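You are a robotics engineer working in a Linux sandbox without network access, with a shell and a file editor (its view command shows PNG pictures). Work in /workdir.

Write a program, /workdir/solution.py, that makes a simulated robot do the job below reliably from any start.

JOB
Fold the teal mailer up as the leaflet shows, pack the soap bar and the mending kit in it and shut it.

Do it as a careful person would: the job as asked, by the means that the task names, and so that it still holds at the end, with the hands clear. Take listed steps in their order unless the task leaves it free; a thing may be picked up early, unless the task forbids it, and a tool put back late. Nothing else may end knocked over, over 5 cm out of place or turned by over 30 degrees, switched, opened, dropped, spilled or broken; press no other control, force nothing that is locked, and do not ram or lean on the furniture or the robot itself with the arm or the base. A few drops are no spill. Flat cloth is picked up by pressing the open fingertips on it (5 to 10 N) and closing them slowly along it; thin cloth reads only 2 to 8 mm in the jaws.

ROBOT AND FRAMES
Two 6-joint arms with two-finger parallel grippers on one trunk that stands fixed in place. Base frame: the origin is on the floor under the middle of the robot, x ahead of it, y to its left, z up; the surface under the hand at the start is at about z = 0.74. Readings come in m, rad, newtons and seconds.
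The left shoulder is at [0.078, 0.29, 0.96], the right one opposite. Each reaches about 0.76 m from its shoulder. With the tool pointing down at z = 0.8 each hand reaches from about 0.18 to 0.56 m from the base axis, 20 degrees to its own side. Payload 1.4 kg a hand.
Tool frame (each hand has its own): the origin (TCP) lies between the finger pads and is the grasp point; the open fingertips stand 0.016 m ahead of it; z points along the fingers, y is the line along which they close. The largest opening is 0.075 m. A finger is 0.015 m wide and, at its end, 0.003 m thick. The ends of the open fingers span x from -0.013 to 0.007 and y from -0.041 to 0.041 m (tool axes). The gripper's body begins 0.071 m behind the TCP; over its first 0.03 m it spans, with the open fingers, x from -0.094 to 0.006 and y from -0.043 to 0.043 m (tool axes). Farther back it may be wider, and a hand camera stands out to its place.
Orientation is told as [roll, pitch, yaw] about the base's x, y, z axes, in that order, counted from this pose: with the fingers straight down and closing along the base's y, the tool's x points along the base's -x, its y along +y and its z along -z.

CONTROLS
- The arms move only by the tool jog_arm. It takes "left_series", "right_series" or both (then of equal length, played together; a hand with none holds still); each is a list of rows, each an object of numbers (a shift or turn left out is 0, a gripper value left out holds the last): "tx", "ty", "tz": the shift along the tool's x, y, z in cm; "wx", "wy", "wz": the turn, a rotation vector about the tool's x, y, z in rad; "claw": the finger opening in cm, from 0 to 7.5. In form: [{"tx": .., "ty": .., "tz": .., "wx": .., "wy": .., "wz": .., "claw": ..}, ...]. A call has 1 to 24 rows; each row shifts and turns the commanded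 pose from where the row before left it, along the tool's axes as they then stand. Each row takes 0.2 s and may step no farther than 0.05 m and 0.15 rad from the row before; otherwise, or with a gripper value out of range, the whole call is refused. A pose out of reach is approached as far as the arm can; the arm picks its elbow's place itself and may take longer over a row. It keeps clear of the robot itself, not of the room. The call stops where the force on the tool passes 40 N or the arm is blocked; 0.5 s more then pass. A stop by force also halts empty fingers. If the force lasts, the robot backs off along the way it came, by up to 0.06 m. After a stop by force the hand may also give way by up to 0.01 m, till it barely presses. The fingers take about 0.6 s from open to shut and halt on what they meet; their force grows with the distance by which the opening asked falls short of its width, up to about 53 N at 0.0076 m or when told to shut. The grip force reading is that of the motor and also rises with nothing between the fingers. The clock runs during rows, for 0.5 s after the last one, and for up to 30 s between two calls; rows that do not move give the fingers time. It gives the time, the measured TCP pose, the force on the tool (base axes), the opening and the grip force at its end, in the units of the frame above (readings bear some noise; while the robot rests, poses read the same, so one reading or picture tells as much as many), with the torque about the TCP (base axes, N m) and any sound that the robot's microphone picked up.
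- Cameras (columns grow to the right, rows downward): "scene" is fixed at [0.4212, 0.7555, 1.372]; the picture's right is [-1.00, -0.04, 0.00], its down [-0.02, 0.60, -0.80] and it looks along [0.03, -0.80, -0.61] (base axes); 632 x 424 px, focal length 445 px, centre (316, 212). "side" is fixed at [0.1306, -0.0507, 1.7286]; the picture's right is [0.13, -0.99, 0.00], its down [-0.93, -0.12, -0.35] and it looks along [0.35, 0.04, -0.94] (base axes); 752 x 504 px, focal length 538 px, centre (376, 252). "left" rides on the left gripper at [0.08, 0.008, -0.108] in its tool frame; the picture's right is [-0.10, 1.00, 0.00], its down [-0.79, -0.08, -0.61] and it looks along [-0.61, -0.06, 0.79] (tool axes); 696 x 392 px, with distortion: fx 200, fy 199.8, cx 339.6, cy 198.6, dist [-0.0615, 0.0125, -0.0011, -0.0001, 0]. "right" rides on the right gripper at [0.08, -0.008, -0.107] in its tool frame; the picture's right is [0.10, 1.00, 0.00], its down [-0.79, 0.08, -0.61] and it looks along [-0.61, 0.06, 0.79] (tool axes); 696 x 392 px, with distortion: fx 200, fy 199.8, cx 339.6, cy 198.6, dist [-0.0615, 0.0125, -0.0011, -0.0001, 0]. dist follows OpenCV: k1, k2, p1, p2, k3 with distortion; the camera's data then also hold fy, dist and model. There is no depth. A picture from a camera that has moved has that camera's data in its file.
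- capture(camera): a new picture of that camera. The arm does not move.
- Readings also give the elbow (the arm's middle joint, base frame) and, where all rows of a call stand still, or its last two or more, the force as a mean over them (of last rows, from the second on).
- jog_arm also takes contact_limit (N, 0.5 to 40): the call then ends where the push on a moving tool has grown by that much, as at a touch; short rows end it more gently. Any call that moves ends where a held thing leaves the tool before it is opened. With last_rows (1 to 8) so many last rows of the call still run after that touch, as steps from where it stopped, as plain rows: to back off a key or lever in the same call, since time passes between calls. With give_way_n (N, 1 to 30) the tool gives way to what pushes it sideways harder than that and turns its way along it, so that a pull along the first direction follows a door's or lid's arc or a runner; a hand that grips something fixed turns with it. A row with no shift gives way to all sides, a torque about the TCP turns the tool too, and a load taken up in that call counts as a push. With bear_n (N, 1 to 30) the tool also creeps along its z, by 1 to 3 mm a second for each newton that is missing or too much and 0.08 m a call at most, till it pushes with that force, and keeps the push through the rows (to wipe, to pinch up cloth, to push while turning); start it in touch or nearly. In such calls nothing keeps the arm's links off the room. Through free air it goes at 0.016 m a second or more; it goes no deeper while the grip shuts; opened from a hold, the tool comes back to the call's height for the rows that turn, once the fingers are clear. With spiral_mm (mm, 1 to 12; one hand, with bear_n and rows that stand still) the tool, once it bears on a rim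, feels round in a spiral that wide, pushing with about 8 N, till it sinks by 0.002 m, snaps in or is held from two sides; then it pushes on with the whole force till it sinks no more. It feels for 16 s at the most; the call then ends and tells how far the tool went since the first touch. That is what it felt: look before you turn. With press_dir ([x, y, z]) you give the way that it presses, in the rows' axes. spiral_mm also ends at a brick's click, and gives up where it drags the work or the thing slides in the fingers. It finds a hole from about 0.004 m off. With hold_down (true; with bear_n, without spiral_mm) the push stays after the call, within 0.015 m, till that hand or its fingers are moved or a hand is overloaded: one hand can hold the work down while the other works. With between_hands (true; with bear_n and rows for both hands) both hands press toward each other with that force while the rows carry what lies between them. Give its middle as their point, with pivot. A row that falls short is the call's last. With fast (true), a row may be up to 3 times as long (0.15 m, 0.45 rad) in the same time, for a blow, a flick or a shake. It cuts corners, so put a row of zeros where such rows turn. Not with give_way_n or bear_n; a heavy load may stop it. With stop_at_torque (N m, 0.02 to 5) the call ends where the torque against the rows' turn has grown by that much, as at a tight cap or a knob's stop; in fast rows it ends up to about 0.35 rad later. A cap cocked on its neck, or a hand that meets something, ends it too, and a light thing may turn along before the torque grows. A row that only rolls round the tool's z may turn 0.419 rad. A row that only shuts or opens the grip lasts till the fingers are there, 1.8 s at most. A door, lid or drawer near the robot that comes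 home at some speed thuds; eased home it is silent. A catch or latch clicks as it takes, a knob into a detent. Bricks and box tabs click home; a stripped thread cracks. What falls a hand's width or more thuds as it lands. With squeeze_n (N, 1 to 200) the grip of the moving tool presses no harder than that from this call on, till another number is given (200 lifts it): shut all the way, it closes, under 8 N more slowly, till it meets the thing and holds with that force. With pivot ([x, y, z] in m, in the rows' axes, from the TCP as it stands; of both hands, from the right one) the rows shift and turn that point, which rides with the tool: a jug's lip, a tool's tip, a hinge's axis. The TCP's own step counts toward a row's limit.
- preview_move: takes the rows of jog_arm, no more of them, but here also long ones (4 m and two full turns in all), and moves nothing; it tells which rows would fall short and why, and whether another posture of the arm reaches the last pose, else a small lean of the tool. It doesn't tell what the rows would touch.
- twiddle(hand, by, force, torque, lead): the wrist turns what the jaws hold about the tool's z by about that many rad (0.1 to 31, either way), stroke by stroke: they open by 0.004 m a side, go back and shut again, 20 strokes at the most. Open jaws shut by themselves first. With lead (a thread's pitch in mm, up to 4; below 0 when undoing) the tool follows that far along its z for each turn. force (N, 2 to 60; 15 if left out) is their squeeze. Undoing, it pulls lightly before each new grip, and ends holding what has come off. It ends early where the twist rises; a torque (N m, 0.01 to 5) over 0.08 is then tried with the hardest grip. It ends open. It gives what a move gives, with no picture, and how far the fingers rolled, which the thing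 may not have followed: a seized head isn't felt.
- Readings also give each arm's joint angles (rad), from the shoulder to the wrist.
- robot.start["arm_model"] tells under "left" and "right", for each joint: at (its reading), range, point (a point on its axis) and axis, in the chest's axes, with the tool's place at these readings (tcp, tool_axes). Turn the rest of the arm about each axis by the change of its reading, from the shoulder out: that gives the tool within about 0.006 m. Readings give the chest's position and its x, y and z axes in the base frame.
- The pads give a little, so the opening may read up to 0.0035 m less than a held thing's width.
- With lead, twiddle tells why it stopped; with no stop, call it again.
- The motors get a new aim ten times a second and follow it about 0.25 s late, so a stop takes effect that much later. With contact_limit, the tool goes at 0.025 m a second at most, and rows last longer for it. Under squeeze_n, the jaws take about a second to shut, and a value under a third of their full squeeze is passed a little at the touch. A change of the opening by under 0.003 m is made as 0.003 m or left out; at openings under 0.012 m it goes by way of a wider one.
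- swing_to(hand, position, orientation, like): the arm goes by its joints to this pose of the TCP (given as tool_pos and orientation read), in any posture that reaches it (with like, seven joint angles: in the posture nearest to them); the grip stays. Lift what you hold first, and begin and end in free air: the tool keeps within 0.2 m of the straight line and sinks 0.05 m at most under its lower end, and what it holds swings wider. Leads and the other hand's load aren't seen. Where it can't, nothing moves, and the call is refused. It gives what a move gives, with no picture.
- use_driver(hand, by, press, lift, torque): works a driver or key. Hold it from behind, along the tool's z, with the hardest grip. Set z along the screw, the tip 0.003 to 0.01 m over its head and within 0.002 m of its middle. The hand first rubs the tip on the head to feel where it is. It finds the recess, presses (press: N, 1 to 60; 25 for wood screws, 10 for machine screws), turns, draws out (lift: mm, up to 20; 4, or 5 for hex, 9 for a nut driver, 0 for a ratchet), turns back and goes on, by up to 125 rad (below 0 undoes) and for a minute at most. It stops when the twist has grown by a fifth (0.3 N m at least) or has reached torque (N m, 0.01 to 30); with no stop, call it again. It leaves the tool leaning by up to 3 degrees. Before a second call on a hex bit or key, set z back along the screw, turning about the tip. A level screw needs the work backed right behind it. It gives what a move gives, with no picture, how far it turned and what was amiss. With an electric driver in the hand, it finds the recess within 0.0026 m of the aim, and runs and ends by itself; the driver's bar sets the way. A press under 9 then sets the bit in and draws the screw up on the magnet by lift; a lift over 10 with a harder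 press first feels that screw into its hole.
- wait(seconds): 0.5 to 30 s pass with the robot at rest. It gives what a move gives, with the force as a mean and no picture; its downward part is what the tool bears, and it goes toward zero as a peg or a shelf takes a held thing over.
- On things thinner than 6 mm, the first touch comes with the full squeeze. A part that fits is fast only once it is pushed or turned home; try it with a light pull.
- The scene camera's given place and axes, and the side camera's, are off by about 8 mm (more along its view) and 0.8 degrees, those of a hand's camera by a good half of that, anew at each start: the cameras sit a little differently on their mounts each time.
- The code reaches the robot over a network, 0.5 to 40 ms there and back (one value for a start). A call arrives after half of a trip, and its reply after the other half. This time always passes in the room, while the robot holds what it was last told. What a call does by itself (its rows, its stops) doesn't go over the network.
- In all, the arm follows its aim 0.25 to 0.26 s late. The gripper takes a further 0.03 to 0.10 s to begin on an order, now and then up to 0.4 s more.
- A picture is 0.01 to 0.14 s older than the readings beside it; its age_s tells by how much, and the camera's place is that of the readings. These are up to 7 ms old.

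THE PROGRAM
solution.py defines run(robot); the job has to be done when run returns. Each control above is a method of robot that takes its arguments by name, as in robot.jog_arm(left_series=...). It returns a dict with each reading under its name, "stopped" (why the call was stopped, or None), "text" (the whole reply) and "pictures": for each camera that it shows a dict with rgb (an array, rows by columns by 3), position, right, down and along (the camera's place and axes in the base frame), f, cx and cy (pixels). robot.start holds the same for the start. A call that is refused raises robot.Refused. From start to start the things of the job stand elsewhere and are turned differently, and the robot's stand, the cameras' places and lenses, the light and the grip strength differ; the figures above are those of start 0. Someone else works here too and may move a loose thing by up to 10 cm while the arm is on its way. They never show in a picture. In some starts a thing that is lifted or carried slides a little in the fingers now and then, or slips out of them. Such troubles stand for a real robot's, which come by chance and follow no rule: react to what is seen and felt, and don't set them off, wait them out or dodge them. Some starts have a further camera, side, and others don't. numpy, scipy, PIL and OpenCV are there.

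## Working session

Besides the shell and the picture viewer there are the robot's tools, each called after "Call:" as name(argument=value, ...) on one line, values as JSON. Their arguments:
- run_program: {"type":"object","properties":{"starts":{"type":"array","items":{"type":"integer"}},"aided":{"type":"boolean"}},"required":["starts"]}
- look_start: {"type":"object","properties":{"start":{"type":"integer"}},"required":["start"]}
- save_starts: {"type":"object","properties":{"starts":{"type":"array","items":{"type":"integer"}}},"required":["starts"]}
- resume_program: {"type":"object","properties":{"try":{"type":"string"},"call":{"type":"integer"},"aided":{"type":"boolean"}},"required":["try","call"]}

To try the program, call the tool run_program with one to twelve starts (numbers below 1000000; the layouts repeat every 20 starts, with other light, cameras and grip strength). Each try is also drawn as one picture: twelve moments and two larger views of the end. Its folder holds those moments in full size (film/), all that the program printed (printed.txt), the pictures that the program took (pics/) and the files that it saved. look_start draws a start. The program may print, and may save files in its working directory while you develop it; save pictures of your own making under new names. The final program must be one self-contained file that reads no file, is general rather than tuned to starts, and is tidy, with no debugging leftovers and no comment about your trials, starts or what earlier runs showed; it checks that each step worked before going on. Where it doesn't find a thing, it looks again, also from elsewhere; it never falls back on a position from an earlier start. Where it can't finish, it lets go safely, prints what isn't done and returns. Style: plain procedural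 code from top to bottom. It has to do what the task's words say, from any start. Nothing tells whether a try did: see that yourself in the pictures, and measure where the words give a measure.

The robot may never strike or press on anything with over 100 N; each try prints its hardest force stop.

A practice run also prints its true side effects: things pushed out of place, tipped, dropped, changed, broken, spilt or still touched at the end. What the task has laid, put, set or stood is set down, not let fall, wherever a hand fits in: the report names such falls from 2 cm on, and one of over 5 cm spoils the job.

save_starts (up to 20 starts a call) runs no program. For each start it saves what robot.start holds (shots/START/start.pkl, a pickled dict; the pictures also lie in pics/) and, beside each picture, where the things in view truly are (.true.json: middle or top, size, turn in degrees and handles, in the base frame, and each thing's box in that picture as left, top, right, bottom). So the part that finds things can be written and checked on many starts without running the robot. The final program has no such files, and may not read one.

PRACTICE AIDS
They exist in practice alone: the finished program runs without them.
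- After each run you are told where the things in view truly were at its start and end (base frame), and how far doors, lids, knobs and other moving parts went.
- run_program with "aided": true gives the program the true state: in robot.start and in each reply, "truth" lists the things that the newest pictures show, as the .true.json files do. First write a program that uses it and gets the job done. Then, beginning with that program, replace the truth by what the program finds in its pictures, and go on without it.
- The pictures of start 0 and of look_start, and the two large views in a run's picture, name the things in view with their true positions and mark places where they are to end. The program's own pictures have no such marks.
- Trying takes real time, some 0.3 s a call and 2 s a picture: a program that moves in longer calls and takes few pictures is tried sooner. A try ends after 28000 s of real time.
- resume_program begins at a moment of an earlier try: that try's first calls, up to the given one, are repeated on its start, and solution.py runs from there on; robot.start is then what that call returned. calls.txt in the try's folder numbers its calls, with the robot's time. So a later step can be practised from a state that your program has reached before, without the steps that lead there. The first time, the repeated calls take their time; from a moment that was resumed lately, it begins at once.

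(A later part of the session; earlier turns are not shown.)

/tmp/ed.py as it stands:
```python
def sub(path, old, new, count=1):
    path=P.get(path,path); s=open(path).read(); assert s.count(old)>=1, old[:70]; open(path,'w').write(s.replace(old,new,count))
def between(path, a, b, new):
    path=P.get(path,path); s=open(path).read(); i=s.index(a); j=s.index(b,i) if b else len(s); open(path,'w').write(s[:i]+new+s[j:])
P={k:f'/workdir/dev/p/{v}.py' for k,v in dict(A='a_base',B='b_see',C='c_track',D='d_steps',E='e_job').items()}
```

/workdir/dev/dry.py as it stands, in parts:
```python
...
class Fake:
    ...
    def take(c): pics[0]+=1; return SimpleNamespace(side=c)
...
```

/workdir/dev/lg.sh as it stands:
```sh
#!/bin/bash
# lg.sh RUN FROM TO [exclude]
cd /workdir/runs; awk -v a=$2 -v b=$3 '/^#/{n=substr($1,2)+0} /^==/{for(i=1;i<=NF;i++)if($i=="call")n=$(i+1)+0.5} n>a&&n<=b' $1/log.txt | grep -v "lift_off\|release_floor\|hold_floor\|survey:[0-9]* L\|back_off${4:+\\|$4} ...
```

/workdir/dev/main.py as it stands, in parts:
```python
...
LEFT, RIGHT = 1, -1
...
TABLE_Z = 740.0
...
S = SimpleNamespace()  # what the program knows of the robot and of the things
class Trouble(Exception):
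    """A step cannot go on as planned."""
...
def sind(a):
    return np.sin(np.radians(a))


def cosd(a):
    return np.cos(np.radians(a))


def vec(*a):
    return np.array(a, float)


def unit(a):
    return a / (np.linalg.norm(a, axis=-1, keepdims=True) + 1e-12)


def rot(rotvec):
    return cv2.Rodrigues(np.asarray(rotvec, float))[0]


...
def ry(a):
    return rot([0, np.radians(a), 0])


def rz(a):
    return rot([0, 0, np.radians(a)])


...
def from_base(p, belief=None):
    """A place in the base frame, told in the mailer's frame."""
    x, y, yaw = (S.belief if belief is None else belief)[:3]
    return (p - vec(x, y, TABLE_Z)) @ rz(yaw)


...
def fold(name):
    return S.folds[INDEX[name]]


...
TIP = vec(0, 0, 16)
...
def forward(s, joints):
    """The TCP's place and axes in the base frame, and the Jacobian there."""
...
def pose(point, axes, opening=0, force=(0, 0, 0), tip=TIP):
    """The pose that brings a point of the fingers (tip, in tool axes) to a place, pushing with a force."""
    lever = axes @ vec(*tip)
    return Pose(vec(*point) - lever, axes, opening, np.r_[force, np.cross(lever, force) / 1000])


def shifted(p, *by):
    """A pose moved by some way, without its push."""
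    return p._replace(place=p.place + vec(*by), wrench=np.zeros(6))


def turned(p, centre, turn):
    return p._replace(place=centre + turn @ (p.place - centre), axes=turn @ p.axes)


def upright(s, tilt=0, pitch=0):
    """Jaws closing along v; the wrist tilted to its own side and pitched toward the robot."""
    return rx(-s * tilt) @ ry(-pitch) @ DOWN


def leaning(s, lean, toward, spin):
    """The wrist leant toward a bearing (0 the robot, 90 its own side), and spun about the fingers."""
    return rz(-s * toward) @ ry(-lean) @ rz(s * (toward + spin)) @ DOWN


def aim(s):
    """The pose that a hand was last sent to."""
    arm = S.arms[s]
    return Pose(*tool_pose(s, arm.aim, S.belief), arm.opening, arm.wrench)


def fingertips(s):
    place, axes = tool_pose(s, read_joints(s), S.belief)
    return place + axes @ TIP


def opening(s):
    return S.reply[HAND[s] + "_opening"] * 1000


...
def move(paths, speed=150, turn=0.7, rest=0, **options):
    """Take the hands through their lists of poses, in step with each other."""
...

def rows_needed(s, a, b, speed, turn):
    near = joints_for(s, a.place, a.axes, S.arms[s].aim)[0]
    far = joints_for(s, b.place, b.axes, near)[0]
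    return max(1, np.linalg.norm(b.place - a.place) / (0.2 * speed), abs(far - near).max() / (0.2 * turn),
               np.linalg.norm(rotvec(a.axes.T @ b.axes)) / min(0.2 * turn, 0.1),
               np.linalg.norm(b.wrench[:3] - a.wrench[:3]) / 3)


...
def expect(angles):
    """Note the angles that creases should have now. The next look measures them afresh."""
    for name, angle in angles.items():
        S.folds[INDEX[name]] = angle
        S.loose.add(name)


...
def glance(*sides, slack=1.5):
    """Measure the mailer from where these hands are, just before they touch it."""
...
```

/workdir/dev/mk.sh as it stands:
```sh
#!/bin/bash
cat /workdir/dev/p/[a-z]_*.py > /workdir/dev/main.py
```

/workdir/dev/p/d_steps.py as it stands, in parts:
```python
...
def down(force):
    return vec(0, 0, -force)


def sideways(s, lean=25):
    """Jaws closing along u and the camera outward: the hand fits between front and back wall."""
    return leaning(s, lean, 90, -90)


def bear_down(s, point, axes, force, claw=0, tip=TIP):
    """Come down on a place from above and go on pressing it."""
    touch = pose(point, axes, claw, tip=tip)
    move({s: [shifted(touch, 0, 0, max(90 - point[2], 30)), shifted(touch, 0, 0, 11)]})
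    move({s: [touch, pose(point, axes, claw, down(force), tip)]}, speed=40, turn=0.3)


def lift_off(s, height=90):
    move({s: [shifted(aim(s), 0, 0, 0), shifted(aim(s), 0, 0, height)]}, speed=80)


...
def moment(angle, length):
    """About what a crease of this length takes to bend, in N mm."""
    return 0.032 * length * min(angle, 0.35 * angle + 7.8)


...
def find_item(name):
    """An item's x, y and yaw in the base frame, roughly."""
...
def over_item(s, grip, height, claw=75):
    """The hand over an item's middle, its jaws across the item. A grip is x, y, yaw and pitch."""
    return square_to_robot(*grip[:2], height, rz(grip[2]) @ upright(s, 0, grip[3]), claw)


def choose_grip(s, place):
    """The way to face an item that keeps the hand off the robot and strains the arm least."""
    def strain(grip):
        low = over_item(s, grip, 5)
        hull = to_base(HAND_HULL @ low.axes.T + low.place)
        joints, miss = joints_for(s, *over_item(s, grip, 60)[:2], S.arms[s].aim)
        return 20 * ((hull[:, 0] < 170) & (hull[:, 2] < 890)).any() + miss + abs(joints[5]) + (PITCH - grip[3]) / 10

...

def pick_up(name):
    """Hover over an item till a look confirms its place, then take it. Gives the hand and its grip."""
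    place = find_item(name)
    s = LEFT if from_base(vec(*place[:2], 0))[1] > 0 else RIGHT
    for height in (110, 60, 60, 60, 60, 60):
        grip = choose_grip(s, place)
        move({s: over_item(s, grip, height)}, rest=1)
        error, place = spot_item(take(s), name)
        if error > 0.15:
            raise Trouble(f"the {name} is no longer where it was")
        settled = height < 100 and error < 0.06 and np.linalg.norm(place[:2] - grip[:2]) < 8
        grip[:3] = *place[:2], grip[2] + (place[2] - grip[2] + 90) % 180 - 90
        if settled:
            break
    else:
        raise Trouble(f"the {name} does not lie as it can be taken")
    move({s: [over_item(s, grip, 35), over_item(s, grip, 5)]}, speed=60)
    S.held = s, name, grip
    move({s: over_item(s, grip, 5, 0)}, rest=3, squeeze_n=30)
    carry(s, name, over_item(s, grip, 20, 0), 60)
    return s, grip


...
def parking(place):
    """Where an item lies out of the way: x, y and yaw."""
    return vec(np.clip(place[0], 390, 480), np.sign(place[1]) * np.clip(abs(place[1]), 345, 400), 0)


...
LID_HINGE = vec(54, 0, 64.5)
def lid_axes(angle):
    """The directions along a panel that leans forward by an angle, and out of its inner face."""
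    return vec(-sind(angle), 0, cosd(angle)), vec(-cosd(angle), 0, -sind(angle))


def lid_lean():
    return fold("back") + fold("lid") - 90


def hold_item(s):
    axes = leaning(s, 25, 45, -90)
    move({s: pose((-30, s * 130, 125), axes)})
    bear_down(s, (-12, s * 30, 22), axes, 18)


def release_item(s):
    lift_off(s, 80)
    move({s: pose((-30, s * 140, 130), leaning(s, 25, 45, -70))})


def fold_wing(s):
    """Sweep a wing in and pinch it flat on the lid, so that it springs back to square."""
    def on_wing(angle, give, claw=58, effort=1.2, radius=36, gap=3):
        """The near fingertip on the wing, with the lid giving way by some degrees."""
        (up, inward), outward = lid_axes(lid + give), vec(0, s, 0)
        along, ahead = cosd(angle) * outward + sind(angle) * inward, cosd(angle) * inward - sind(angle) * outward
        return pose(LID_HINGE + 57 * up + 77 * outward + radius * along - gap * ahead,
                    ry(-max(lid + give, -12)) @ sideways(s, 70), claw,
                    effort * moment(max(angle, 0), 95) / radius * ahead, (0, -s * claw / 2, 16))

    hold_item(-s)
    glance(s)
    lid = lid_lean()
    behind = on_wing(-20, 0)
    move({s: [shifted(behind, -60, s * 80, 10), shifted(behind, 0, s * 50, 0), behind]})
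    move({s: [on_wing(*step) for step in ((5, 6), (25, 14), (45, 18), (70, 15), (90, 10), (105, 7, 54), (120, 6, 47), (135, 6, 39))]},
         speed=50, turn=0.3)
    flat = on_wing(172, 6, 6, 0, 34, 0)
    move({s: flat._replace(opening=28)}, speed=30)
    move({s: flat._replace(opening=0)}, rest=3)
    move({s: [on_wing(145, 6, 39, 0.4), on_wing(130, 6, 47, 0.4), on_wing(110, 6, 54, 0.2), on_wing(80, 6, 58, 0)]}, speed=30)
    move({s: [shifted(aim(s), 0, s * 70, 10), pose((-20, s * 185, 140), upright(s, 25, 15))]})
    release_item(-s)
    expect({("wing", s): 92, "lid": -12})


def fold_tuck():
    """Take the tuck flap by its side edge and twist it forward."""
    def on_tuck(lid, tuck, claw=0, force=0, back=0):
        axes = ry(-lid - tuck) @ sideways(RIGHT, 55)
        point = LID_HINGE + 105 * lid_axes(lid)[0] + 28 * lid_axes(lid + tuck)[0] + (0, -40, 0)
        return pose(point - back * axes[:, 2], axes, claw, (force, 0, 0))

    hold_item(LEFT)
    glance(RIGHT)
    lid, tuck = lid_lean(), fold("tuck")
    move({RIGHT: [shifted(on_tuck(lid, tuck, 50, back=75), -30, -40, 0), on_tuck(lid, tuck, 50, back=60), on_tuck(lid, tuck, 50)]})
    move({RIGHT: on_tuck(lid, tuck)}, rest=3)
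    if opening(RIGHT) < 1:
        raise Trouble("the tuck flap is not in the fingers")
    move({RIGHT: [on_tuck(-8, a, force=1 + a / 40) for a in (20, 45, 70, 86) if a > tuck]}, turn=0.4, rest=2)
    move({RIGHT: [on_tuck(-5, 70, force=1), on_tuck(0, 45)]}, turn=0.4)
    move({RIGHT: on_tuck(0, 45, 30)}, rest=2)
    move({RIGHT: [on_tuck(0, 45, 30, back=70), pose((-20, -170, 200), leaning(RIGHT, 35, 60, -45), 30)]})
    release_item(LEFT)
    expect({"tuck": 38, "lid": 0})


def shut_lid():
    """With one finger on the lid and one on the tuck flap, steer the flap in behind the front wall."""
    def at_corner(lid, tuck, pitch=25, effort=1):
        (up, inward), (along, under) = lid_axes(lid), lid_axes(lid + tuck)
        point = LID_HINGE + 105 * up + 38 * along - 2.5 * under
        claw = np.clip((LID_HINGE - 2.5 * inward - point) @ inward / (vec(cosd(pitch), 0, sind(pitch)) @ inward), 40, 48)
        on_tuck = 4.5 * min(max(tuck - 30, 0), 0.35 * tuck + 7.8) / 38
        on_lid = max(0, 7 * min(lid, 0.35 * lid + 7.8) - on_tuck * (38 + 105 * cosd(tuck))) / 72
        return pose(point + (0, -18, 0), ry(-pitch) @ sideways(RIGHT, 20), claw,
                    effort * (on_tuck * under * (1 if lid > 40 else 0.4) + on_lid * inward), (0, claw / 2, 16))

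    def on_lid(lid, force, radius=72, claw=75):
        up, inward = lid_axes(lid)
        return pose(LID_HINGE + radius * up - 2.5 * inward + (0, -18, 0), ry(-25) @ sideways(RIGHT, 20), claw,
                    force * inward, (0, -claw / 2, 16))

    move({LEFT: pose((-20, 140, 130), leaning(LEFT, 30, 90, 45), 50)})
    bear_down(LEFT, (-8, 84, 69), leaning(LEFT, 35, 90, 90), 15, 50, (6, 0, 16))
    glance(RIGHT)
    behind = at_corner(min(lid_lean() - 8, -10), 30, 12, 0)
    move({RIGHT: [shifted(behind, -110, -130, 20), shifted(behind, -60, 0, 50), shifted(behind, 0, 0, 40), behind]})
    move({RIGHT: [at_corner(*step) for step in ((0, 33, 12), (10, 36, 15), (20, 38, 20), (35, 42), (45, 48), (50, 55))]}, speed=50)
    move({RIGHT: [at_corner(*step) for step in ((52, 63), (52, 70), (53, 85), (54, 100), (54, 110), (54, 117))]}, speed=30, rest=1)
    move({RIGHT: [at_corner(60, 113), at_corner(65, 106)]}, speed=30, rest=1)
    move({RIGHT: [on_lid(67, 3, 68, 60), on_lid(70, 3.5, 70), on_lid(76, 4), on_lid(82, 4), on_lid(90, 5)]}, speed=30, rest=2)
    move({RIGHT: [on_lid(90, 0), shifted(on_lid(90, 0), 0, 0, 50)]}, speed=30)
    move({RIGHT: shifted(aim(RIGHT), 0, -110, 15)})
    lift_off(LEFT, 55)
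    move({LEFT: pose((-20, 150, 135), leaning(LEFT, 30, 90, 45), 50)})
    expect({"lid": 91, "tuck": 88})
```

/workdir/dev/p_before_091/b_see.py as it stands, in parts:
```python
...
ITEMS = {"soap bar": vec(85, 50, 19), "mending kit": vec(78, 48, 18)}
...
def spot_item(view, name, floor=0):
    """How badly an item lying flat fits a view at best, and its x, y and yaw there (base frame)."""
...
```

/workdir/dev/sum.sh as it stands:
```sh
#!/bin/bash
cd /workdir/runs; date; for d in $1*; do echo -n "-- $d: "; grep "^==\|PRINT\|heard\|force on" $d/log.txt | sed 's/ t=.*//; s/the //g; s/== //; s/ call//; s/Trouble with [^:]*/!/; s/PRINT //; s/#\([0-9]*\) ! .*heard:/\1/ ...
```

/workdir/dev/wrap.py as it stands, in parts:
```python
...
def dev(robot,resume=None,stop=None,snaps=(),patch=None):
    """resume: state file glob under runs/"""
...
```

```bash
cd /workdir/dev; ./sum.sh 097; ./lg.sh 097_start4 313 480
```

```text
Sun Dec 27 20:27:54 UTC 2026
-- 097_start4: left wing 313;right wing 328;right wing 343;right wing 358;right wing 373;right wing 388;tuck flap 403;shutting lid 419;shutting lid 436;shutting lid 453;The mailer is folded, packed and shut.;end 470;
== folding the left wing call 313 t=559
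#314 hold_item:1414 R-30,-130,124 e0,0,-1 F0,0,1 | 6,-7,1,-1
#315 bear_down:862 R-13,-30,30 e-1,0,-3 F-1,-1,2 | 6,-7,1,-1
#316 bear_down:863 R-16,-35,18 e-4,-5,-4 F0,0,-18 | 6,-7,1,-1
#317 LOOK glance:800<fold_wing:1434 123/149 at 404,0,-1 d0,0,0 err 6,-6,1,-1 |  
#318 fold_wing:1437 L115,111,104 e-1,1,-3 F0,0,0 o59.2 | 6,-5,1,-1
#319 fold_wing:1438 L72,52,124 e12,-1,1 F1,-2,-1 o38.8 | lid=-23 Lw=137 | 6,-5,1,-1
#320 fold_wing:1441 L69,47,121 e3,4,1 F0,-2,0 o28.9 | lid=-21 Lw=150 | 6,-6,1,-1
#321 fold_wing:1442 L66,46,122 e0,3,2 F1,-2,0 o6.5 | lid=-14 Lw=172 | 6,-6,1,-1
#322 fold_wing:1443 L62,86,122 e0,0,0 F0,0,0 o58.1 | lid=-18 Lw=92 | 6,-6,1,-1
#323 fold_wing:1444 L-21,186,140 e-1,1,0 F0,-1,-2 | 6,-6,1,-1
#325 release_item:1420 R-29,-138,129 e1,2,-1 F0,0,1 | 6,-6,1,-1
#328 LOOK survey:786 339/446 at 404,0,-1 d0,0,0 err 7,-6,1,-1 | lid=-18(-18) Lw=92(92) 
== folding the right wing call 328 t=595
#329 hold_item:1414 L-32,132,124 e-1,2,-1 F0,0,0 | 7,-6,1,-1
#330 bear_down:862 L-12,31,32 e0,1,-1 F0,0,1 | 7,-6,1,-1
#331 bear_down:863 L-22,33,17 e-9,3,-5 F1,0,-19 | 7,-6,1,-1
#332 LOOK glance:800<fold_wing:1434 117/157 at 404,0,-1 d0,0,0 err 6,-6,1,-1 |  
#333 fold_wing:1437 R115,-111,105 e0,-1,-3 F0,0,0 o59.2 | 6,-6,1,-1
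#334 fold_wing:1438 R75,-49,126 e16,5,4 F-1,0,0 o38.4 | B=91 lid=5 Rw=16 | 7,-4,1,-1
#335 fold_wing:1441 R70,-44,121 e5,-1,0 F-1,0,0 o28.6 | Rw=19 | 7,-4,1,-1
#336 fold_wing:1442 R70,-44,118 e5,0,-2 F-1,0,0 | lid=3 Rw=15 | 7,-4,1,-1
#337 fold_wing:1443 R69,-84,125 e8,2,3 F-2,-1,0 o56.8 | lid=13 | 7,-5,1,-1
#338 fold_wing:1444 R-19,-186,140 e1,-1,0 F0,0,-1 | lid=3 | 7,-5,1,-1
#340 release_item:1420 L-30,138,130 e1,-2,0 F0,0,0 | 7,-5,1,-1
#343 LOOK survey:786 372/476 at 404,3,0 d0,2,1 err 7,-8,1,-2 | lid=3(3) Rw=15(15) 
== folding the right wing call 343 t=631
#344 hold_item:1414 L-32,131,124 e-1,1,-1 F0,0,1 | 7,-8,1,-2
#345 bear_down:862 L-14,32,32 e-2,1,-1 F0,0,0 | 7,-8,1,-2
#346 bear_down:863 L-21,31,18 e-8,1,-4 F1,0,-19 | 7,-8,1,-2
#347 LOOK glance:800<fold_wing:1434 106/137 at 404,3,0 d0,0,0 err 7,-8,1,-2 |  
#348 fold_wing:1437 R93,-111,125 e0,-1,0 F0,1,0 o59.2 | 7,-8,1,-2
#349 fold_wing:1438 R54,-47,133 e19,6,14 F-1,-1,1 o39.1 | lid=0 Rw=37 | 11,-4,1,1
#350 fold_wing:1441 R48,-43,123 e6,0,3 F-1,0,0 o28.2 | lid=4 Rw=33 | 11,-4,1,1
#351 fold_wing:1442 R47,-44,122 e6,-1,2 F-1,0,0 o3.1 | lid=12 Rw=10 | 12,-3,1,2
#352 fold_wing:1443 R39,-85,121 e2,1,1 F0,-1,0 o56.8 | lid=3 Rw=26 | 12,-3,1,2
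#353 fold_wing:1444 R-19,-186,139 e1,-1,-1 F0,0,0 | 12,-3,1,2
#355 release_item:1420 L-32,138,127 e-2,-2,-3 F0,1,1 | 12,-3,1,2
#358 LOOK survey:786 403/500 at 410,6,4 d6,4,4 err 6,-7,1,-2 | lid=5(3) Rw=25(26) 
== folding the right wing call 358 t=668
#359 hold_item:1414 L-32,131,125 e-1,1,0 F0,0,0 | 6,-7,1,-2
#360 bear_down:862 L-13,32,32 e-1,1,-1 F0,0,0 | 6,-7,1,-2
#361 bear_down:863 L-21,33,17 e-9,3,-5 F1,0,-20 | 6,-7,1,-2
#362 LOOK glance:800<fold_wing:1434 125/149 at 410,7,4 d0,0,0 err 6,-7,1,-2 |  
#363 fold_wing:1437 R93,-109,126 e0,1,0 F-1,0,0 o57.1 | 7,-7,1,-2
#364 fold_wing:1438 R53,-44,138 e18,10,19 F-1,-1,0 o38.8 | lid=0 Rw=35 | 8,-6,1,-1
#365 fold_wing:1441 R47,-43,127 e6,0,7 F-1,0,-1 o27.9 | lid=3 Rw=30 | 8,-6,1,-1
#366 fold_wing:1442 R43,-43,126 e2,1,6 F1,1,-1 o2.0 | lid=12 Rw=7 | 8,-6,1,-1
#367 fold_wing:1443 R37,-87,118 e0,-1,-1 F0,0,0 o57.5 | lid=2 Rw=22 | 8,-6,1,-1
#368 fold_wing:1444 R-19,-185,139 e1,0,-1 F0,0,0 | 8,-6,1,-1
#370 release_item:1420 L-32,139,130 e-2,-1,0 F1,0,-1 | 8,-6,1,-1
#373 LOOK survey:786 410/507 at 411,8,5 d2,1,1 err 6,-8,1,-2 | lid=5(2) Rw=22(22) 
== folding the right wing call 373 t=705
#374 hold_item:1414 L-31,131,124 e-1,0,-1 F0,0,0 | 6,-8,1,-2
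#375 bear_down:862 L-14,30,34 e-1,0,1 F1,-1,-2 | 6,-8,1,-2
#376 bear_down:863 L-22,34,17 e-10,3,-5 F2,0,-20 | 6,-8,1,-2
#377 LOOK glance:800<fold_wing:1434 129/153 at 411,8,5 d0,0,0 err 6,-8,1,-2 |  
#378 fold_wing:1437 R94,-110,122 e-1,0,-2 F0,0,0 o57.1 | 6,-8,1,-2
#379 fold_wing:1438 R50,-46,136 e14,8,16 F0,0,0 o39.4 | Rw=32 | 7,-8,1,-2
#380 fold_wing:1441 R48,-43,128 e5,0,8 F-1,0,-1 o27.5 | Rw=29 | 7,-8,1,-2
#381 fold_wing:1442 R44,-43,127 e1,1,6 F0,1,-1 o2.0 | lid=11 Rw=6 | 7,-8,1,-1
#382 fold_wing:1443 R38,-86,119 e0,1,-1 F0,0,0 o56.4 | lid=1 Rw=22 | 7,-8,1,-1
#383 fold_wing:1444 R-20,-186,138 e0,-1,-2 F0,0,-1 | 7,-8,1,-1
#385 release_item:1420 L-32,139,130 e-2,-1,0 F0,0,0 | 7,-8,1,-1
#388 LOOK survey:786 398/499 at 413,8,6 d1,0,1 err 5,-8,1,-2 | lid=3(1) Rw=22(22) 
== folding the right wing call 388 t=742
#389 hold_item:1414 L-31,131,124 e-1,1,-1 F0,0,0 | 5,-8,1,-2
#390 bear_down:862 L-13,30,31 e-1,0,-1 F0,0,0 | 5,-8,1,-2
#391 bear_down:863 L-21,31,17 e-9,1,-5 F1,0,-19 | 5,-8,1,-2
#392 LOOK glance:800<fold_wing:1434 126/157 at 413,8,6 d0,0,0 err 6,-8,1,-2 |  
#393 fold_wing:1437 R98,-112,120 e2,-2,-3 F0,1,0 o57.1 | 7,-8,1,-2
#394 fold_wing:1438 R51,-52,129 e13,2,10 F1,2,0 o39.1 | lid=-4 Rw=139 | 7,-8,1,-2
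#395 fold_wing:1441 R47,-46,122 e3,-3,2 F0,2,-1 o29.2 | lid=-1 Rw=149 | 7,-8,1,-2
#396 fold_wing:1442 R45,-44,121 e0,-1,0 F1,1,-1 o6.8 | lid=7 Rw=172 | 7,-8,1,-2
#397 fold_wing:1443 R41,-86,119 e1,0,-1 F0,0,0 o57.1 | lid=0 Rw=92 | 7,-8,1,-2
#398 fold_wing:1444 R-20,-183,138 e0,2,-2 F-1,-1,0 | 7,-8,1,-2
#400 release_item:1420 L-31,139,128 e0,-1,-2 F-1,0,1 | 7,-8,1,-2
#403 LOOK survey:786 413/513 at 413,9,6 d0,0,0 err 7,-8,1,-2 | lid=-0(0) Rw=92(92) 
== folding the tuck flap call 403 t=780
#404 hold_item:1414 L-31,130,124 e-1,-1,-1 F1,0,-2 | 7,-8,1,-2
#405 bear_down:862 L-14,31,33 e-2,1,0 F1,-1,-1 | 7,-8,1,-2
#406 bear_down:863 L-22,34,17 e-9,4,-5 F1,0,-19 | 7,-8,1,-2
#407 LOOK glance:800<fold_tuck:1457 130/160 at 413,9,6 d0,0,0 err 6,-8,1,-2 |  
#408 fold_tuck:1459 R55,-41,197 e1,-1,0 F0,1,-1 o51.0 | 6,-7,1,-2
#409 fold_tuck:1460 R55,-41,196 e1,-1,-1 F0,0,0 o2.0 | 6,-7,1,-2
#411 fold_tuck:1463 R43,-43,173 e2,-3,-2 F4,1,0 o2.0 | B=88 lid=-6 tuck=86 | 6,-7,1,-2
#412 fold_tuck:1464 R35,-42,188 e1,-2,-2 F0,1,-1 o2.0 | lid=0 tuck=45 | 6,-7,1,-2
#413 fold_tuck:1465 R35,-42,188 e1,-2,-1 F0,1,0 o30.3 | tuck=43 | 6,-7,1,-2
#414 fold_tuck:1466 R-20,-169,198 e0,1,-2 F-1,-1,1 o30.3 | 6,-7,1,-2
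#416 release_item:1420 L-32,138,129 e-2,-2,-1 F1,0,-1 | 6,-7,1,-2
#419 LOOK survey:786 369/487 at 413,8,5 d0,0,0 err 6,-7,1,-1 | lid=-1(0) tuck=45(43) 
== shutting the lid call 419 t=820
#420 shut_lid:1487 L-22,140,127 e-2,0,-3 F0,1,1 o50.0 | 6,-7,1,-1
#421 bear_down:862 L-11,90,74 e-2,1,-3 F0,0,0 o50.0 | 6,-7,1,-1
#422 bear_down:863 L-15,91,60 e-7,2,-6 F0,1,-14 o50.0 | 6,-7,1,-1
#423 LOOK glance:800<shut_lid:1489 181/224 at 414,8,5 d0,0,0 err 6,-6,1,-1 |  
#425 shut_lid:1491 R81,-18,201 e-1,0,-8 F-1,-1,2 o40.1 | 6,-6,1,-1
#426 shut_lid:1492 R-45,-19,129 e1,-1,-4 F0,0,-1 o40.1 | B=91 lid=49 tuck=63 | 6,-7,1,-1
#427 shut_lid:1493 R-21,-21,91 e-1,-3,-8 F2,-1,0 o43.5 | lid=59 tuck=117 | 6,-7,1,-1
#428 shut_lid:1494 R-18,-20,85 e10,-2,3 F3,0,-2 o46.9 | tuck=120 | 6,-7,1,-1
#429 shut_lid:1495 R-24,-17,77 e28,1,25 F-1,2,-10 | lid=46 tuck=64 | 1,-9,2,-3
#430 shut_lid:1496 R-43,-22,103 e9,-4,2 F-3,0,2 | lid=37 | -9,-13,2,-10
#431 shut_lid:1497 R-52,-126,116 e0,2,0 F0,0,0 | lid=32 | -9,-13,1,-10
#433 shut_lid:1499 L-22,148,135 e-2,-2,0 F0,2,2 o50.0 | -9,-13,1,-10
#436 LOOK survey:786 364/422 at 401,0,-3 d-13,-8,-9 err 6,-5,1,-2 | lid=32(32) tuck=63(63) 
== shutting the lid call 436 t=860
#437 shut_lid:1487 L-22,139,130 e-1,-1,-1 F0,1,1 o50.0 | 6,-5,1,-2
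#438 bear_down:862 L-10,88,73 e-2,-1,-3 F-1,2,2 o50.0 | 6,-5,1,-2
#439 bear_down:863 L-13,89,62 e-5,0,-4 F0,2,-14 o50.0 | 6,-5,1,-2
#440 LOOK glance:800<shut_lid:1489 154/175 at 400,0,-4 d0,0,0 err 6,-6,1,-1 |  
#442 shut_lid:1491 R80,-16,206 e-1,2,-3 F0,0,0 o39.4 | 6,-6,1,-1
#443 shut_lid:1492 R-48,-23,127 e-2,-5,-6 F0,0,-1 o39.4 | lid=47 tuck=68 | 5,-6,1,-1
#444 shut_lid:1493 R-15,-24,96 e5,-6,-2 F3,1,-4 o42.5 | lid=59 tuck=102 Ri=97 | 19,-11,1,7
#445 shut_lid:1494 R-12,-23,87 e15,-5,5 F1,1,-2 o46.2 | lid=62 tuck=108 | 19,-11,1,7
#446 shut_lid:1495 R-53,-26,52 e-1,-8,1 F1,2,-10 | F=91 lid=86 tuck=47 | 19,-11,1,7
#447 shut_lid:1496 R-47,-18,103 e5,0,1 F-1,0,0 | lid=56 tuck=56 | 19,-11,1,7
#448 shut_lid:1497 R-51,-126,116 e1,2,0 F1,0,-1 | lid=48 | 19,-11,1,7
#450 shut_lid:1499 L-22,149,133 e-2,-1,-2 F0,1,1 o50.0 | 19,-11,1,7
#453 LOOK survey:786 319/355 at 412,-7,5 d12,-7,8 err 7,-6,1,-2 | lid=48(48) tuck=56(57) 
== shutting the lid call 453 t=898
#454 shut_lid:1487 L-24,139,128 e-4,-1,-2 F0,2,2 o50.0 | 7,-6,1,-2
#455 bear_down:862 L-11,89,75 e-3,0,-2 F-1,2,1 o50.0 | 7,-6,1,-2
#456 bear_down:863 L-14,90,62 e-6,1,-4 F0,1,-14 o50.0 | 7,-6,1,-2
#457 LOOK glance:800<shut_lid:1489 139/164 at 412,-7,4 d0,0,0 err 6,-6,1,-1 |  
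#459 shut_lid:1491 R82,-17,209 e1,1,0 F-1,0,0 o40.1 | 6,-6,1,-1
#460 shut_lid:1492 R-48,-24,122 e-3,-6,-11 F-1,0,1 o40.1 | lid=52 tuck=62 | 6,-6,1,-1
#461 shut_lid:1493 R-20,-24,90 e0,-6,-8 F2,0,-1 o41.5 | B=89 lid=62 tuck=117 | 6,-6,1,-1
#462 shut_lid:1494 R-21,-23,79 e7,-5,-3 F2,0,2 o47.9 | lid=69 tuck=114 | 6,-6,1,0
#463 shut_lid:1495 R-58,-27,47 e-6,-9,-5 F1,1,-8 | F=89 B=91 lid=92 tuck=88 | 6,-6,1,-1
#464 shut_lid:1496 R-48,-18,103 e4,0,2 F0,0,0 | 6,-6,1,-1
#465 shut_lid:1497 R-53,-128,115 e-1,0,-1 F-1,0,1 | 6,-6,1,-1
#467 shut_lid:1499 L-22,148,135 e-1,-2,0 F0,2,2 o50.0 | 6,-7,1,-1
#470 LOOK survey:786 343/389 at 413,-8,5 d1,-1,0 err 5,-6,1,-2 | lid=91(92) tuck=88(88) 
PRINT The mailer is folded, packed and shut.
== end call 470 t=939
```

View /workdir/runs/097_start4/film.png

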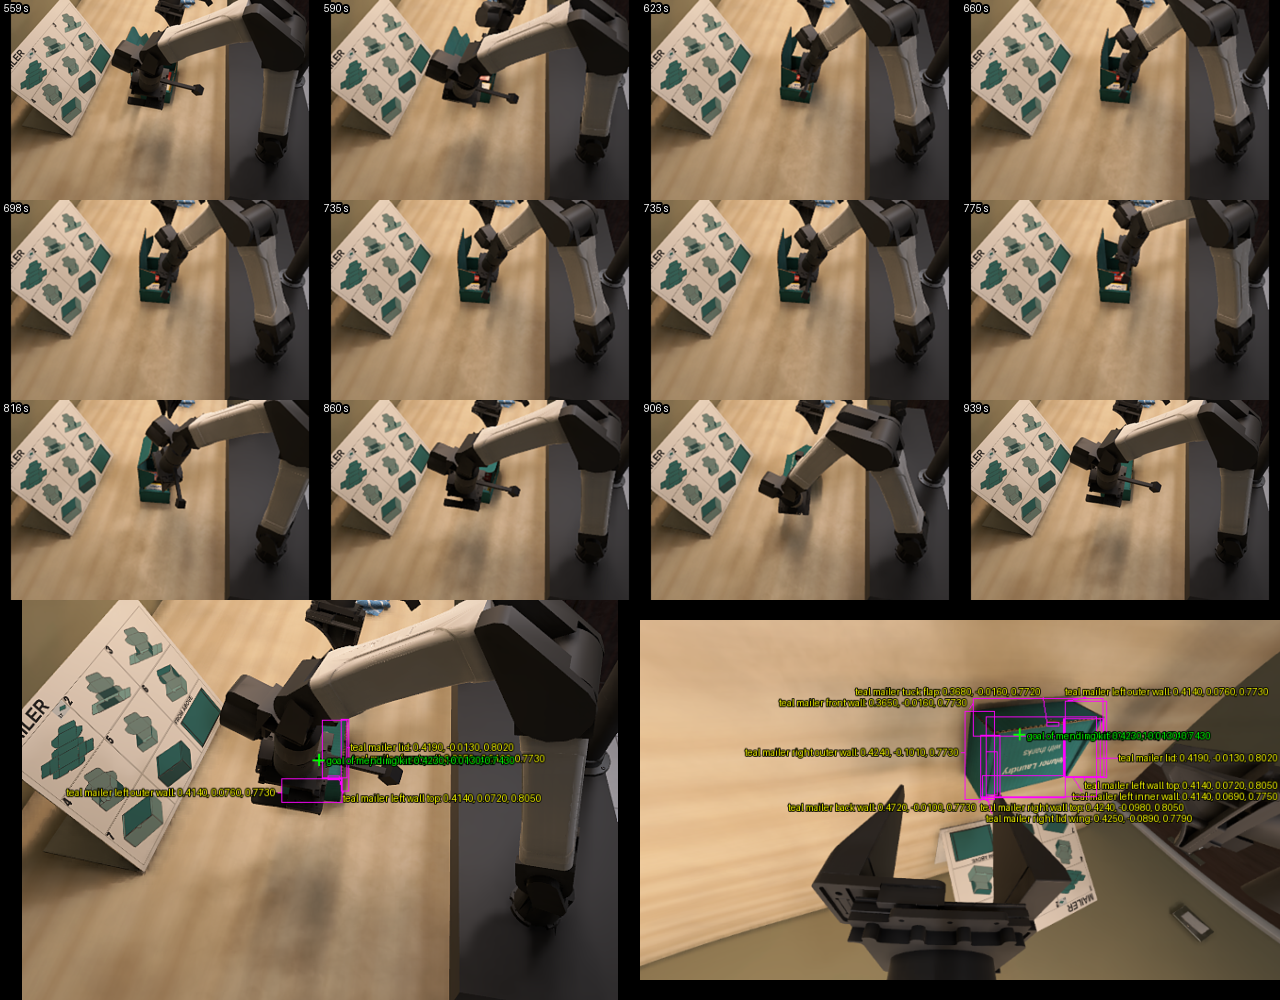

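```bash
cd /workdir/dev; grep -n "^ITEMS" p/b_see.py; cat dry.py | head -70; python - <<'EOF'
from ed import *
between('D','def fold_wing(s):','def fold_tuck():','''def start_wing(s, lid):
    """Take a wing by its faces and turn it in: a push on the flat wing would only bend the lid forward."""
    def on_edge(angle, claw, back=0):
        up, hinge, axes = lid_axes(lid)[0], LID_HINGE + (0, s * 77, 0), ry(-lid) @ sideways(s, 50)
        return turned(pose(hinge + 55 * up + (0, s * 28, 0) - back * axes[:, 2], axes, claw), hinge, rot(up * np.radians(s * angle)))

    wing = fold(("wing", s))
    move({s: [shifted(on_edge(wing, 50, 70), -40, 0, 0), on_edge(wing, 50, 55), on_edge(wing, 50)]})
    move({s: on_edge(wing, 0)}, rest=3)
    if opening(s) < 1:
        raise Trouble("the wing is not in the fingers")
    move({s: [on_edge(angle, 0) for angle in np.linspace(wing, 108, 6)]}, turn=0.4, rest=1)
    move({s: [on_edge(80, 0), on_edge(58, 0)]}, turn=0.4)
    move({s: on_edge(58, 30)}, rest=2)
    move({s: on_edge(58, 30, 60)})
    expect({("wing", s): 53})


def fold_wing(s):
    """Sweep a wing in and pinch it flat on the lid, so that it springs back to square."""
    def on_wing(angle, give, claw=62, effort=1.0, radius=36, gap=3):
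        """The near fingertip on the wing, with the lid giving way by some degrees."""
        (up, inward), outward = lid_axes(lid + give), vec(0, s, 0)
        along, ahead = cosd(angle) * outward + sind(angle) * inward, cosd(angle) * inward - sind(angle) * outward
        force = effort * np.clip(3 * (angle - 53), 0, moment(angle, 95)) / radius
        return pose(LID_HINGE + 57 * up + 77 * outward + radius * along - gap * ahead,
                    ry(-max(lid + give, -12)) @ sideways(s, 70), claw, max(force, 0) * ahead, (0, -s * claw / 2, 16))

    hold_item(-s)
    glance(s)
    lid = lid_lean()
    if fold(("wing", s)) < 48:
        start_wing(s, lid)
    behind = on_wing(25, 0)
    move({s: [shifted(behind, -30, s * 70, 10), shifted(behind, 0, s * 40, 0), behind]})
    move({s: [on_wing(*step) for step in ((50, 1), (70, 5), (90, 4), (105, 3, 56), (120, 3, 48), (135, 3, 40))]}, speed=50, turn=0.3)
    flat = on_wing(172, 3, 6, 0, 34, 0)
    move({s: flat._replace(opening=28)}, speed=30)
    move({s: flat._replace(opening=0)}, rest=3)
    move({s: [on_wing(145, 3, 39, 0.4), on_wing(130, 3, 47, 0.4), on_wing(110, 3, 54, 0.2), on_wing(80, 3, 58, 0)]}, speed=30)
    move({s: [shifted(aim(s), 0, s * 70, 10), pose((-20, s * 185, 140), upright(s, 25, 15))]})
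    release_item(-s)
    expect({("wing", s): 92, "lid": lid + 92 - fold("back")})


''')
between('D','def shut_lid():',None,'''def shut_lid():
    """With one finger on the lid and one on the tuck flap, steer the flap in behind the front wall."""
    def at_corner(lid, tuck, effort=1):
        (up, inward), (along, under), pitch = lid_axes(lid), lid_axes(lid + tuck), max(lid - 36, 12)
        radius = np.clip((43 * cosd(lid - pitch) - 2.5 + 2.5 * cosd(tuck)) / sind(tuck), 30, 39)
        on_tuck = np.clip(4.6 * (tuck - 40), 0, moment(tuck, 145)) / radius
        on_lid = max(0, moment(lid, 154) - on_tuck * (radius + 105 * cosd(tuck))) / 72
        return pose(LID_HINGE + 105 * up + radius * along - 2.5 * under + (0, -10, 0), ry(-pitch) @ sideways(RIGHT, 20), 43,
                    effort * (on_tuck * under + on_lid * inward), (0, 21.5, 16))

    def on_lid(lid, force, claw=70, pitch=-5, radius=70):
        up, inward = lid_axes(lid)
        return pose(LID_HINGE + radius * up - 2.5 * inward + (0, -10, 0), ry(-pitch) @ sideways(RIGHT, 20), claw,
                    force * inward, (0, -claw / 2, 16))

    move({LEFT: pose((-20, 140, 130), leaning(LEFT, 30, 90, 45), 60)})
    bear_down(LEFT, (-8, 84, 69), leaning(LEFT, 35, 90, 90), 19, 60, (6, 0, 16))
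    glance(RIGHT)
    behind = at_corner(min(lid_lean() - 8, -10), 30, 0)
    move({RIGHT: [shifted(behind, -110, -130, 20), shifted(behind, -60, 0, 50), shifted(behind, 0, 0, 40), behind]})
    move({RIGHT: [at_corner(*step) for step in ((0, 36), (10, 42), (20, 46), (35, 50), (45, 54))]}, speed=50)
    steer(RIGHT, [at_corner(*step) for step in ((50, 60), (52, 72), (53, 86), (53, 100), (53, 111), (53, 118), (54, 119),
                                                (57, 117), (60, 115), (63, 112), (65, 110), (65, 110))]
          + [on_lid(66, 3, 46, 18, 65), on_lid(68, 3.5, 56, 6, 65), on_lid(72, 4, radius=66)])
    move({RIGHT: [on_lid(78, 5), on_lid(84, 6), on_lid(90, 8)]}, speed=30, rest=2)
    move({RIGHT: [on_lid(90, 0), shifted(on_lid(90, 0), 0, 0, 50)]}, speed=30)
    move({RIGHT: shifted(aim(RIGHT), 0, -110, 15)})
    lift_off(LEFT, 55)
    move({LEFT: pose((-20, 150, 135), leaning(LEFT, 30, 90, 45), 60)})
    expect({"lid": 91, "tuck": 88})


''')
sub('A','def rows_needed(','''def steer(s, path):
    """Take a hand through poses one by one, making up each time for how far its fingertips missed the last."""
    offset = np.zeros(3)
    for goal in path:
        move({s: goal._replace(place=goal.place + offset)}, speed=40, turn=0.4)
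        offset = np.clip(offset + 0.7 * (goal.place + goal.axes @ TIP - fingertips(s)), -18, 18)


def rows_needed(''')
between('D','def pick_up(name):','    move({s: [over_item(s, grip, 35)','''def slide_out(s, name, place):
    """With a fingertip, slide an item that lies too near the robot to be gripped. Gives its new place."""
    way = 90 * unit(np.r_[parking(place)[:2] - place[:2], 0])
    start, end = (from_base(vec(*place[:2], TABLE_Z + ITEMS[name][2]) + t * way) for t in (0, 1))
    axes = rz(-S.belief[2]) @ upright(s, 0, -25)
    bear_down(s, start, axes, 4)
    move({s: pose(end, axes, 0, down(4) + 2 * unit(end - start))}, speed=60)
    lift_off(s)
    return place + way


def pick_up(name):
    """Hover over an item till a look confirms its place, then take it. Gives the hand and its grip."""
    place = find_item(name)
    s = LEFT if from_base(vec(*place[:2], 0))[1] > 0 else RIGHT
    for look in range(9):
        grip, near = choose_grip(s, place), place[0] < 270
        move({s: over_item(s, grip, 110 if near or look == 0 else 60)}, rest=1)
        error, place = spot_item(take(s), name)
        if error > 0.15:
            raise Trouble(f"the {name} is no longer where it was")
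        settled = look > 0 and error < 0.06 and np.linalg.norm(place[:2] - grip[:2]) < 8
        grip[:3] = *place[:2], grip[2] + (place[2] - grip[2] + 90) % 180 - 90
        if settled and not near:
            break
        if settled:
            place = slide_out(s, name, place)
    else:
        raise Trouble(f"the {name} does not lie as it can be taken")
''')
sub('D','(hull[:, 0] < 170)','(hull[:, 0] < 185)')
EOF
./mk.sh; tail -5 p/d_steps.py; sed -n 60,80p geo.py
```

```text
258:ITEMS = {"soap bar": vec(85, 50, 19), "mending kit": vec(78, 48, 18)}
"""kinematic dry run: perfect arm, looks accept what is expected"""
import sys, main as M, util, numpy as np, inspect
from main import *
import geo
np.set_printoptions(suppress=True,precision=0,linewidth=200)
class Fake:
    class Refused(Exception): pass
    def __init__(s,st): s.start=st; s.r={k:v for k,v in st.items()}; s.t=0; s.n=0
    def jog_arm(f,**k):
        f.n+=1
        for s in SIDES:
            rows=k.get(HAND[s]+'_series')
            if not rows: continue
            n=len(rows)
            for r in rows:
                if np.linalg.norm([r['tx'],r['ty'],r['tz']])>5 or np.linalg.norm([r['wx'],r['wy'],r['wz']])>0.15: print('  ROW',where(),r)
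            q=S.arms[s].aim; p,a,_=forward(s,q)
            f.r[HAND[s]+'_tool_pos']=p/1000; f.r[HAND[s]+'_orientation']=Rotation.from_matrix(a@DOWN).as_euler('xyz'); f.r[HAND[s]+'_joint angles']=np.insert(q,2,0)
            f.r[HAND[s]+'_opening']=max(rows[-1]['claw']/100,0.002)
        f.t+=n*0.2+0.5; f.r['text']=''; return dict(f.r)
    def swing_to(f,**k): return dict(f.r)
def where():
    st=[x for x in inspect.stack() if x.filename.endswith('main.py') and x.function not in('move','play','call','<lambda>','<listcomp>')]
    return '<'.join(f'{x.function}:{x.lineno}' for x in st[:2])
def dry(n,full=True,x0=None):
    st=util.start(n); T=util.truth(n); f=Fake(st); begin(f); t=T['teal mailer']; S.belief[:3]=t['centre'][0]*1000,t['centre'][1]*1000,t['yaw']+90
    items={k:vec(T[k]['centre'][0]*1000,T[k]['centre'][1]*1000,T[k]['yaw']) for k in ITEMS}; pics=[0]
    M.press_wall_top=lambda s:(pw0(s),setattr(S,"clicks",2))
    def take(c): pics[0]+=1; return SimpleNamespace(side=c)
    M.take=take; M.mount_camera=lambda *a:None; place=S.belief[:3].copy(); M.find_mailer=lambda:S.belief.__setitem__(slice(0,3),place); 
    M.fit_views=lambda v,b,sl,lo:SimpleNamespace(belief=b.copy(),doubt=S.doubt,folds=S.folds.copy(),found=vec(100),expected=vec(100))
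    M.spot_item=lambda v,k,floor=0:(0.01 if not floor else 1,items[k].copy())
    def put(s,name,goal): items[name]=np.r_[to_base(goal.place+goal.axes@TIP)[:2],0]; print('   put',name,items[name]); put0(s,name,goal)
    M.put_down=put
    def jf(s,place,axes,near):
        q,miss=jf0(s,place,axes,near)
        if inspect.stack(0)[1].function=='move': worst[0]=max(worst[0],miss); trace.append((s,place,axes,S.arms[s].opening))
        return q,miss
    def mv(paths,**k):
        worst[0]=0; trace.clear(); before={s:aim(s) for s in SIDES}
        mv0(paths,**k); o=''
        if worst[0]>1.5: o+=f' miss {worst[0]:.1f}'
        cur={s:(before[s].place,before[s].axes,before[s].opening) for s in SIDES}; ap=(999,''); sh=999
        per={s:[t[1:] for t in trace if t[0]==s] for s in SIDES}; N=max(map(len,per.values()))
        for i in list(range(N-1,-1,-3)):
            for s in SIDES:
                if per[s]: cur[s]=per[s][i]
            if np.linalg.norm(cur[1][0]-cur[-1][0])<330: ap=min(ap,geo.apart(cur[1][:2],cur[1][2],cur[-1][:2],cur[-1][2]))
            for s in SIDES:
                if per[s]: sh=min(sh,geo.shelf((to_base(cur[s][0])-[0,0,740],rz(S.belief[2])@cur[s][1]),cur[s][2],s,0))
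        if ap[0]<30: o+=f' apart {ap}'
        if sh<12: o+=f' shelf {sh}'
        if o: print('  ',where(),o)
    worst=[0]; trace=[]; M.joints_for=jf; M.move=mv
    print('start',n,S.belief[:3])
    def attempt(what,action,slack=4):
        try: action(); survey()
        except Trouble as e:
            import traceback; print('  TROUBLE',e,[f'{x.name}:{x.lineno}' for x in traceback.extract_tb(e.__traceback__)][-4:]); raise SystemExit
        if full: print(what,f'{f.t:.0f}s',f.n,'calls',pics[0],'pics')
    M.attempt=attempt; M.holding=lambda *a:True; M.shows_in_box=lambda v,k:abs(items[k][1])<80
    try: run(f)
    except SystemExit: pass
pw0=M.press_wall_top
put0,jf0,mv0=M.put_down,M.joints_for,M.move
if __name__=='__main__':
    for a in sys.argv[1:]: dry(int(a.rstrip('f')),a.endswith('f'))
    lift_off(LEFT, 55)
    move({LEFT: pose((-20, 150, 135), leaning(LEFT, 30, 90, 45), 60)})
    expect({"lid": 91, "tuck": 88})


            y=x@pr[1].T+pr[0]; dd=(w[:,None]-y[None]).reshape(-1,3); d=ConvexHull(dd).equations[:,3].max()
            best=min(best,(round(d),n+'/'+m))
    return best
def lean(s,deg,az,spin=0):
    """wrist leans by deg toward azimuth az (0: to the robot, 90: outward); spin turns it about its own axis"""
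    return Rz(-s*az)@Ry(-deg)@Rz(s*(az+spin))@DOWN
def shelf(pose,o,s,x0):
    best=1e9
    for n,v in gripper(o,s).items():
        w=v@pose[1].T+pose[0]; w=np.vstack([w]+[(w[:,None]*t+w[None]*(1-t)).reshape(-1,3) for t in(.25,.5)])
        best=min(best,np.maximum(w[:,0]+x0-155,w[:,2]-122).min())
    return round(best)
def check(h,w,a,x0s=(330,420),other=None,tag='',lim=6):
    from reach import solve
    s=SG[h]; o=w[2] or 0; r=[]
    for x0 in x0s:
        q,e=solve(h,w,x0); sh=shelf(w,o,s,x0)
        r.append(f"{x0}:"+('X' if e>1e-3 else ','.join(f'{x:.0f}' for x in np.degrees(q)[2:]))+(f' SHELF{sh}' if sh<15 else ''))
    ap='' if other is None else apart(*((w,o,other,other[2] or 0) if s>0 else (other,other[2] or 0,w,o)))
    print(tag,*r,'|',clear(w,o,s,a,lim),ap if ap and ap[0]<70 else '')
if __name__=='__main__':
```

```bash
cd /workdir/dev; time python dry.py 4f 2>&1 | tail -32
```

```text
turning the right ears in 391s 163 calls 51 pics
pulling the walls up by the right ears 427s 183 calls 54 pics
   latch_side:1225<lock_side:1252  apart (28, 'g-1/body')
locking the right side 481s 208 calls 58 pics
sliding the mailer 495s 214 calls 62 pics
   put soap bar [404.  32.   0.]
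packing the soap bar 517s 228 calls 69 pics
   put mending kit [404. -32.   0.]
packing the mending kit 538s 242 calls 76 pics
   start_wing:1455<fold_wing:1476  apart (22, 'cam/wrist')
folding the left wing 586s 261 calls 79 pics
   start_wing:1455<fold_wing:1476  apart (23, 'wrist/cam')
folding the right wing 635s 280 calls 82 pics
   fold_tuck:1503<run:1638  apart (28, 'body/g1')
folding the tuck flap 674s 293 calls 85 pics
   steer:362<shut_lid:1532  apart (27, 'cam/g-1')
   steer:362<shut_lid:1532  apart (23, 'cam/g-1')
   steer:362<shut_lid:1532  apart (23, 'cam/g-1')
   steer:362<shut_lid:1532  apart (24, 'cam/g-1')
   steer:362<shut_lid:1532  apart (25, 'cam/body')
   steer:362<shut_lid:1532  apart (25, 'cam/body')
   steer:362<shut_lid:1532  apart (25, 'cam/body')
   steer:362<shut_lid:1532  apart (25, 'cam/body')
   steer:362<shut_lid:1532  apart (26, 'cam/body')
   steer:362<shut_lid:1532  apart (28, 'cam/body')
   steer:362<shut_lid:1532  apart (29, 'cam/body')
   steer:362<shut_lid:1532  apart (29, 'cam/body')
   steer:362<shut_lid:1532  apart (28, 'cam/body')
   steer:362<shut_lid:1532  apart (28, 'cam/body')
   shut_lid:1536<run:1638  apart (23, 'cam/g-1')
shutting the lid 720s 320 calls 88 pics
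The mailer is folded, packed and shut.
real	0m33.159s
user	0m32.367s
sys	0m0.283s
```

```bash
cd /workdir/dev; sed -i 's/+ (0, -10, 0), ry(-pitch)/+ (0, -15, 0), ry(-pitch)/' p/d_steps.py; ./mk.sh; cat > /workdir/solution.py <<'EOF'
import sys; sys.path.insert(0,'/workdir/dev')
from wrap import *
def run(robot): dev(robot,'095_start4/state_313.pkl')
EOF
```

```text
(no output)
```

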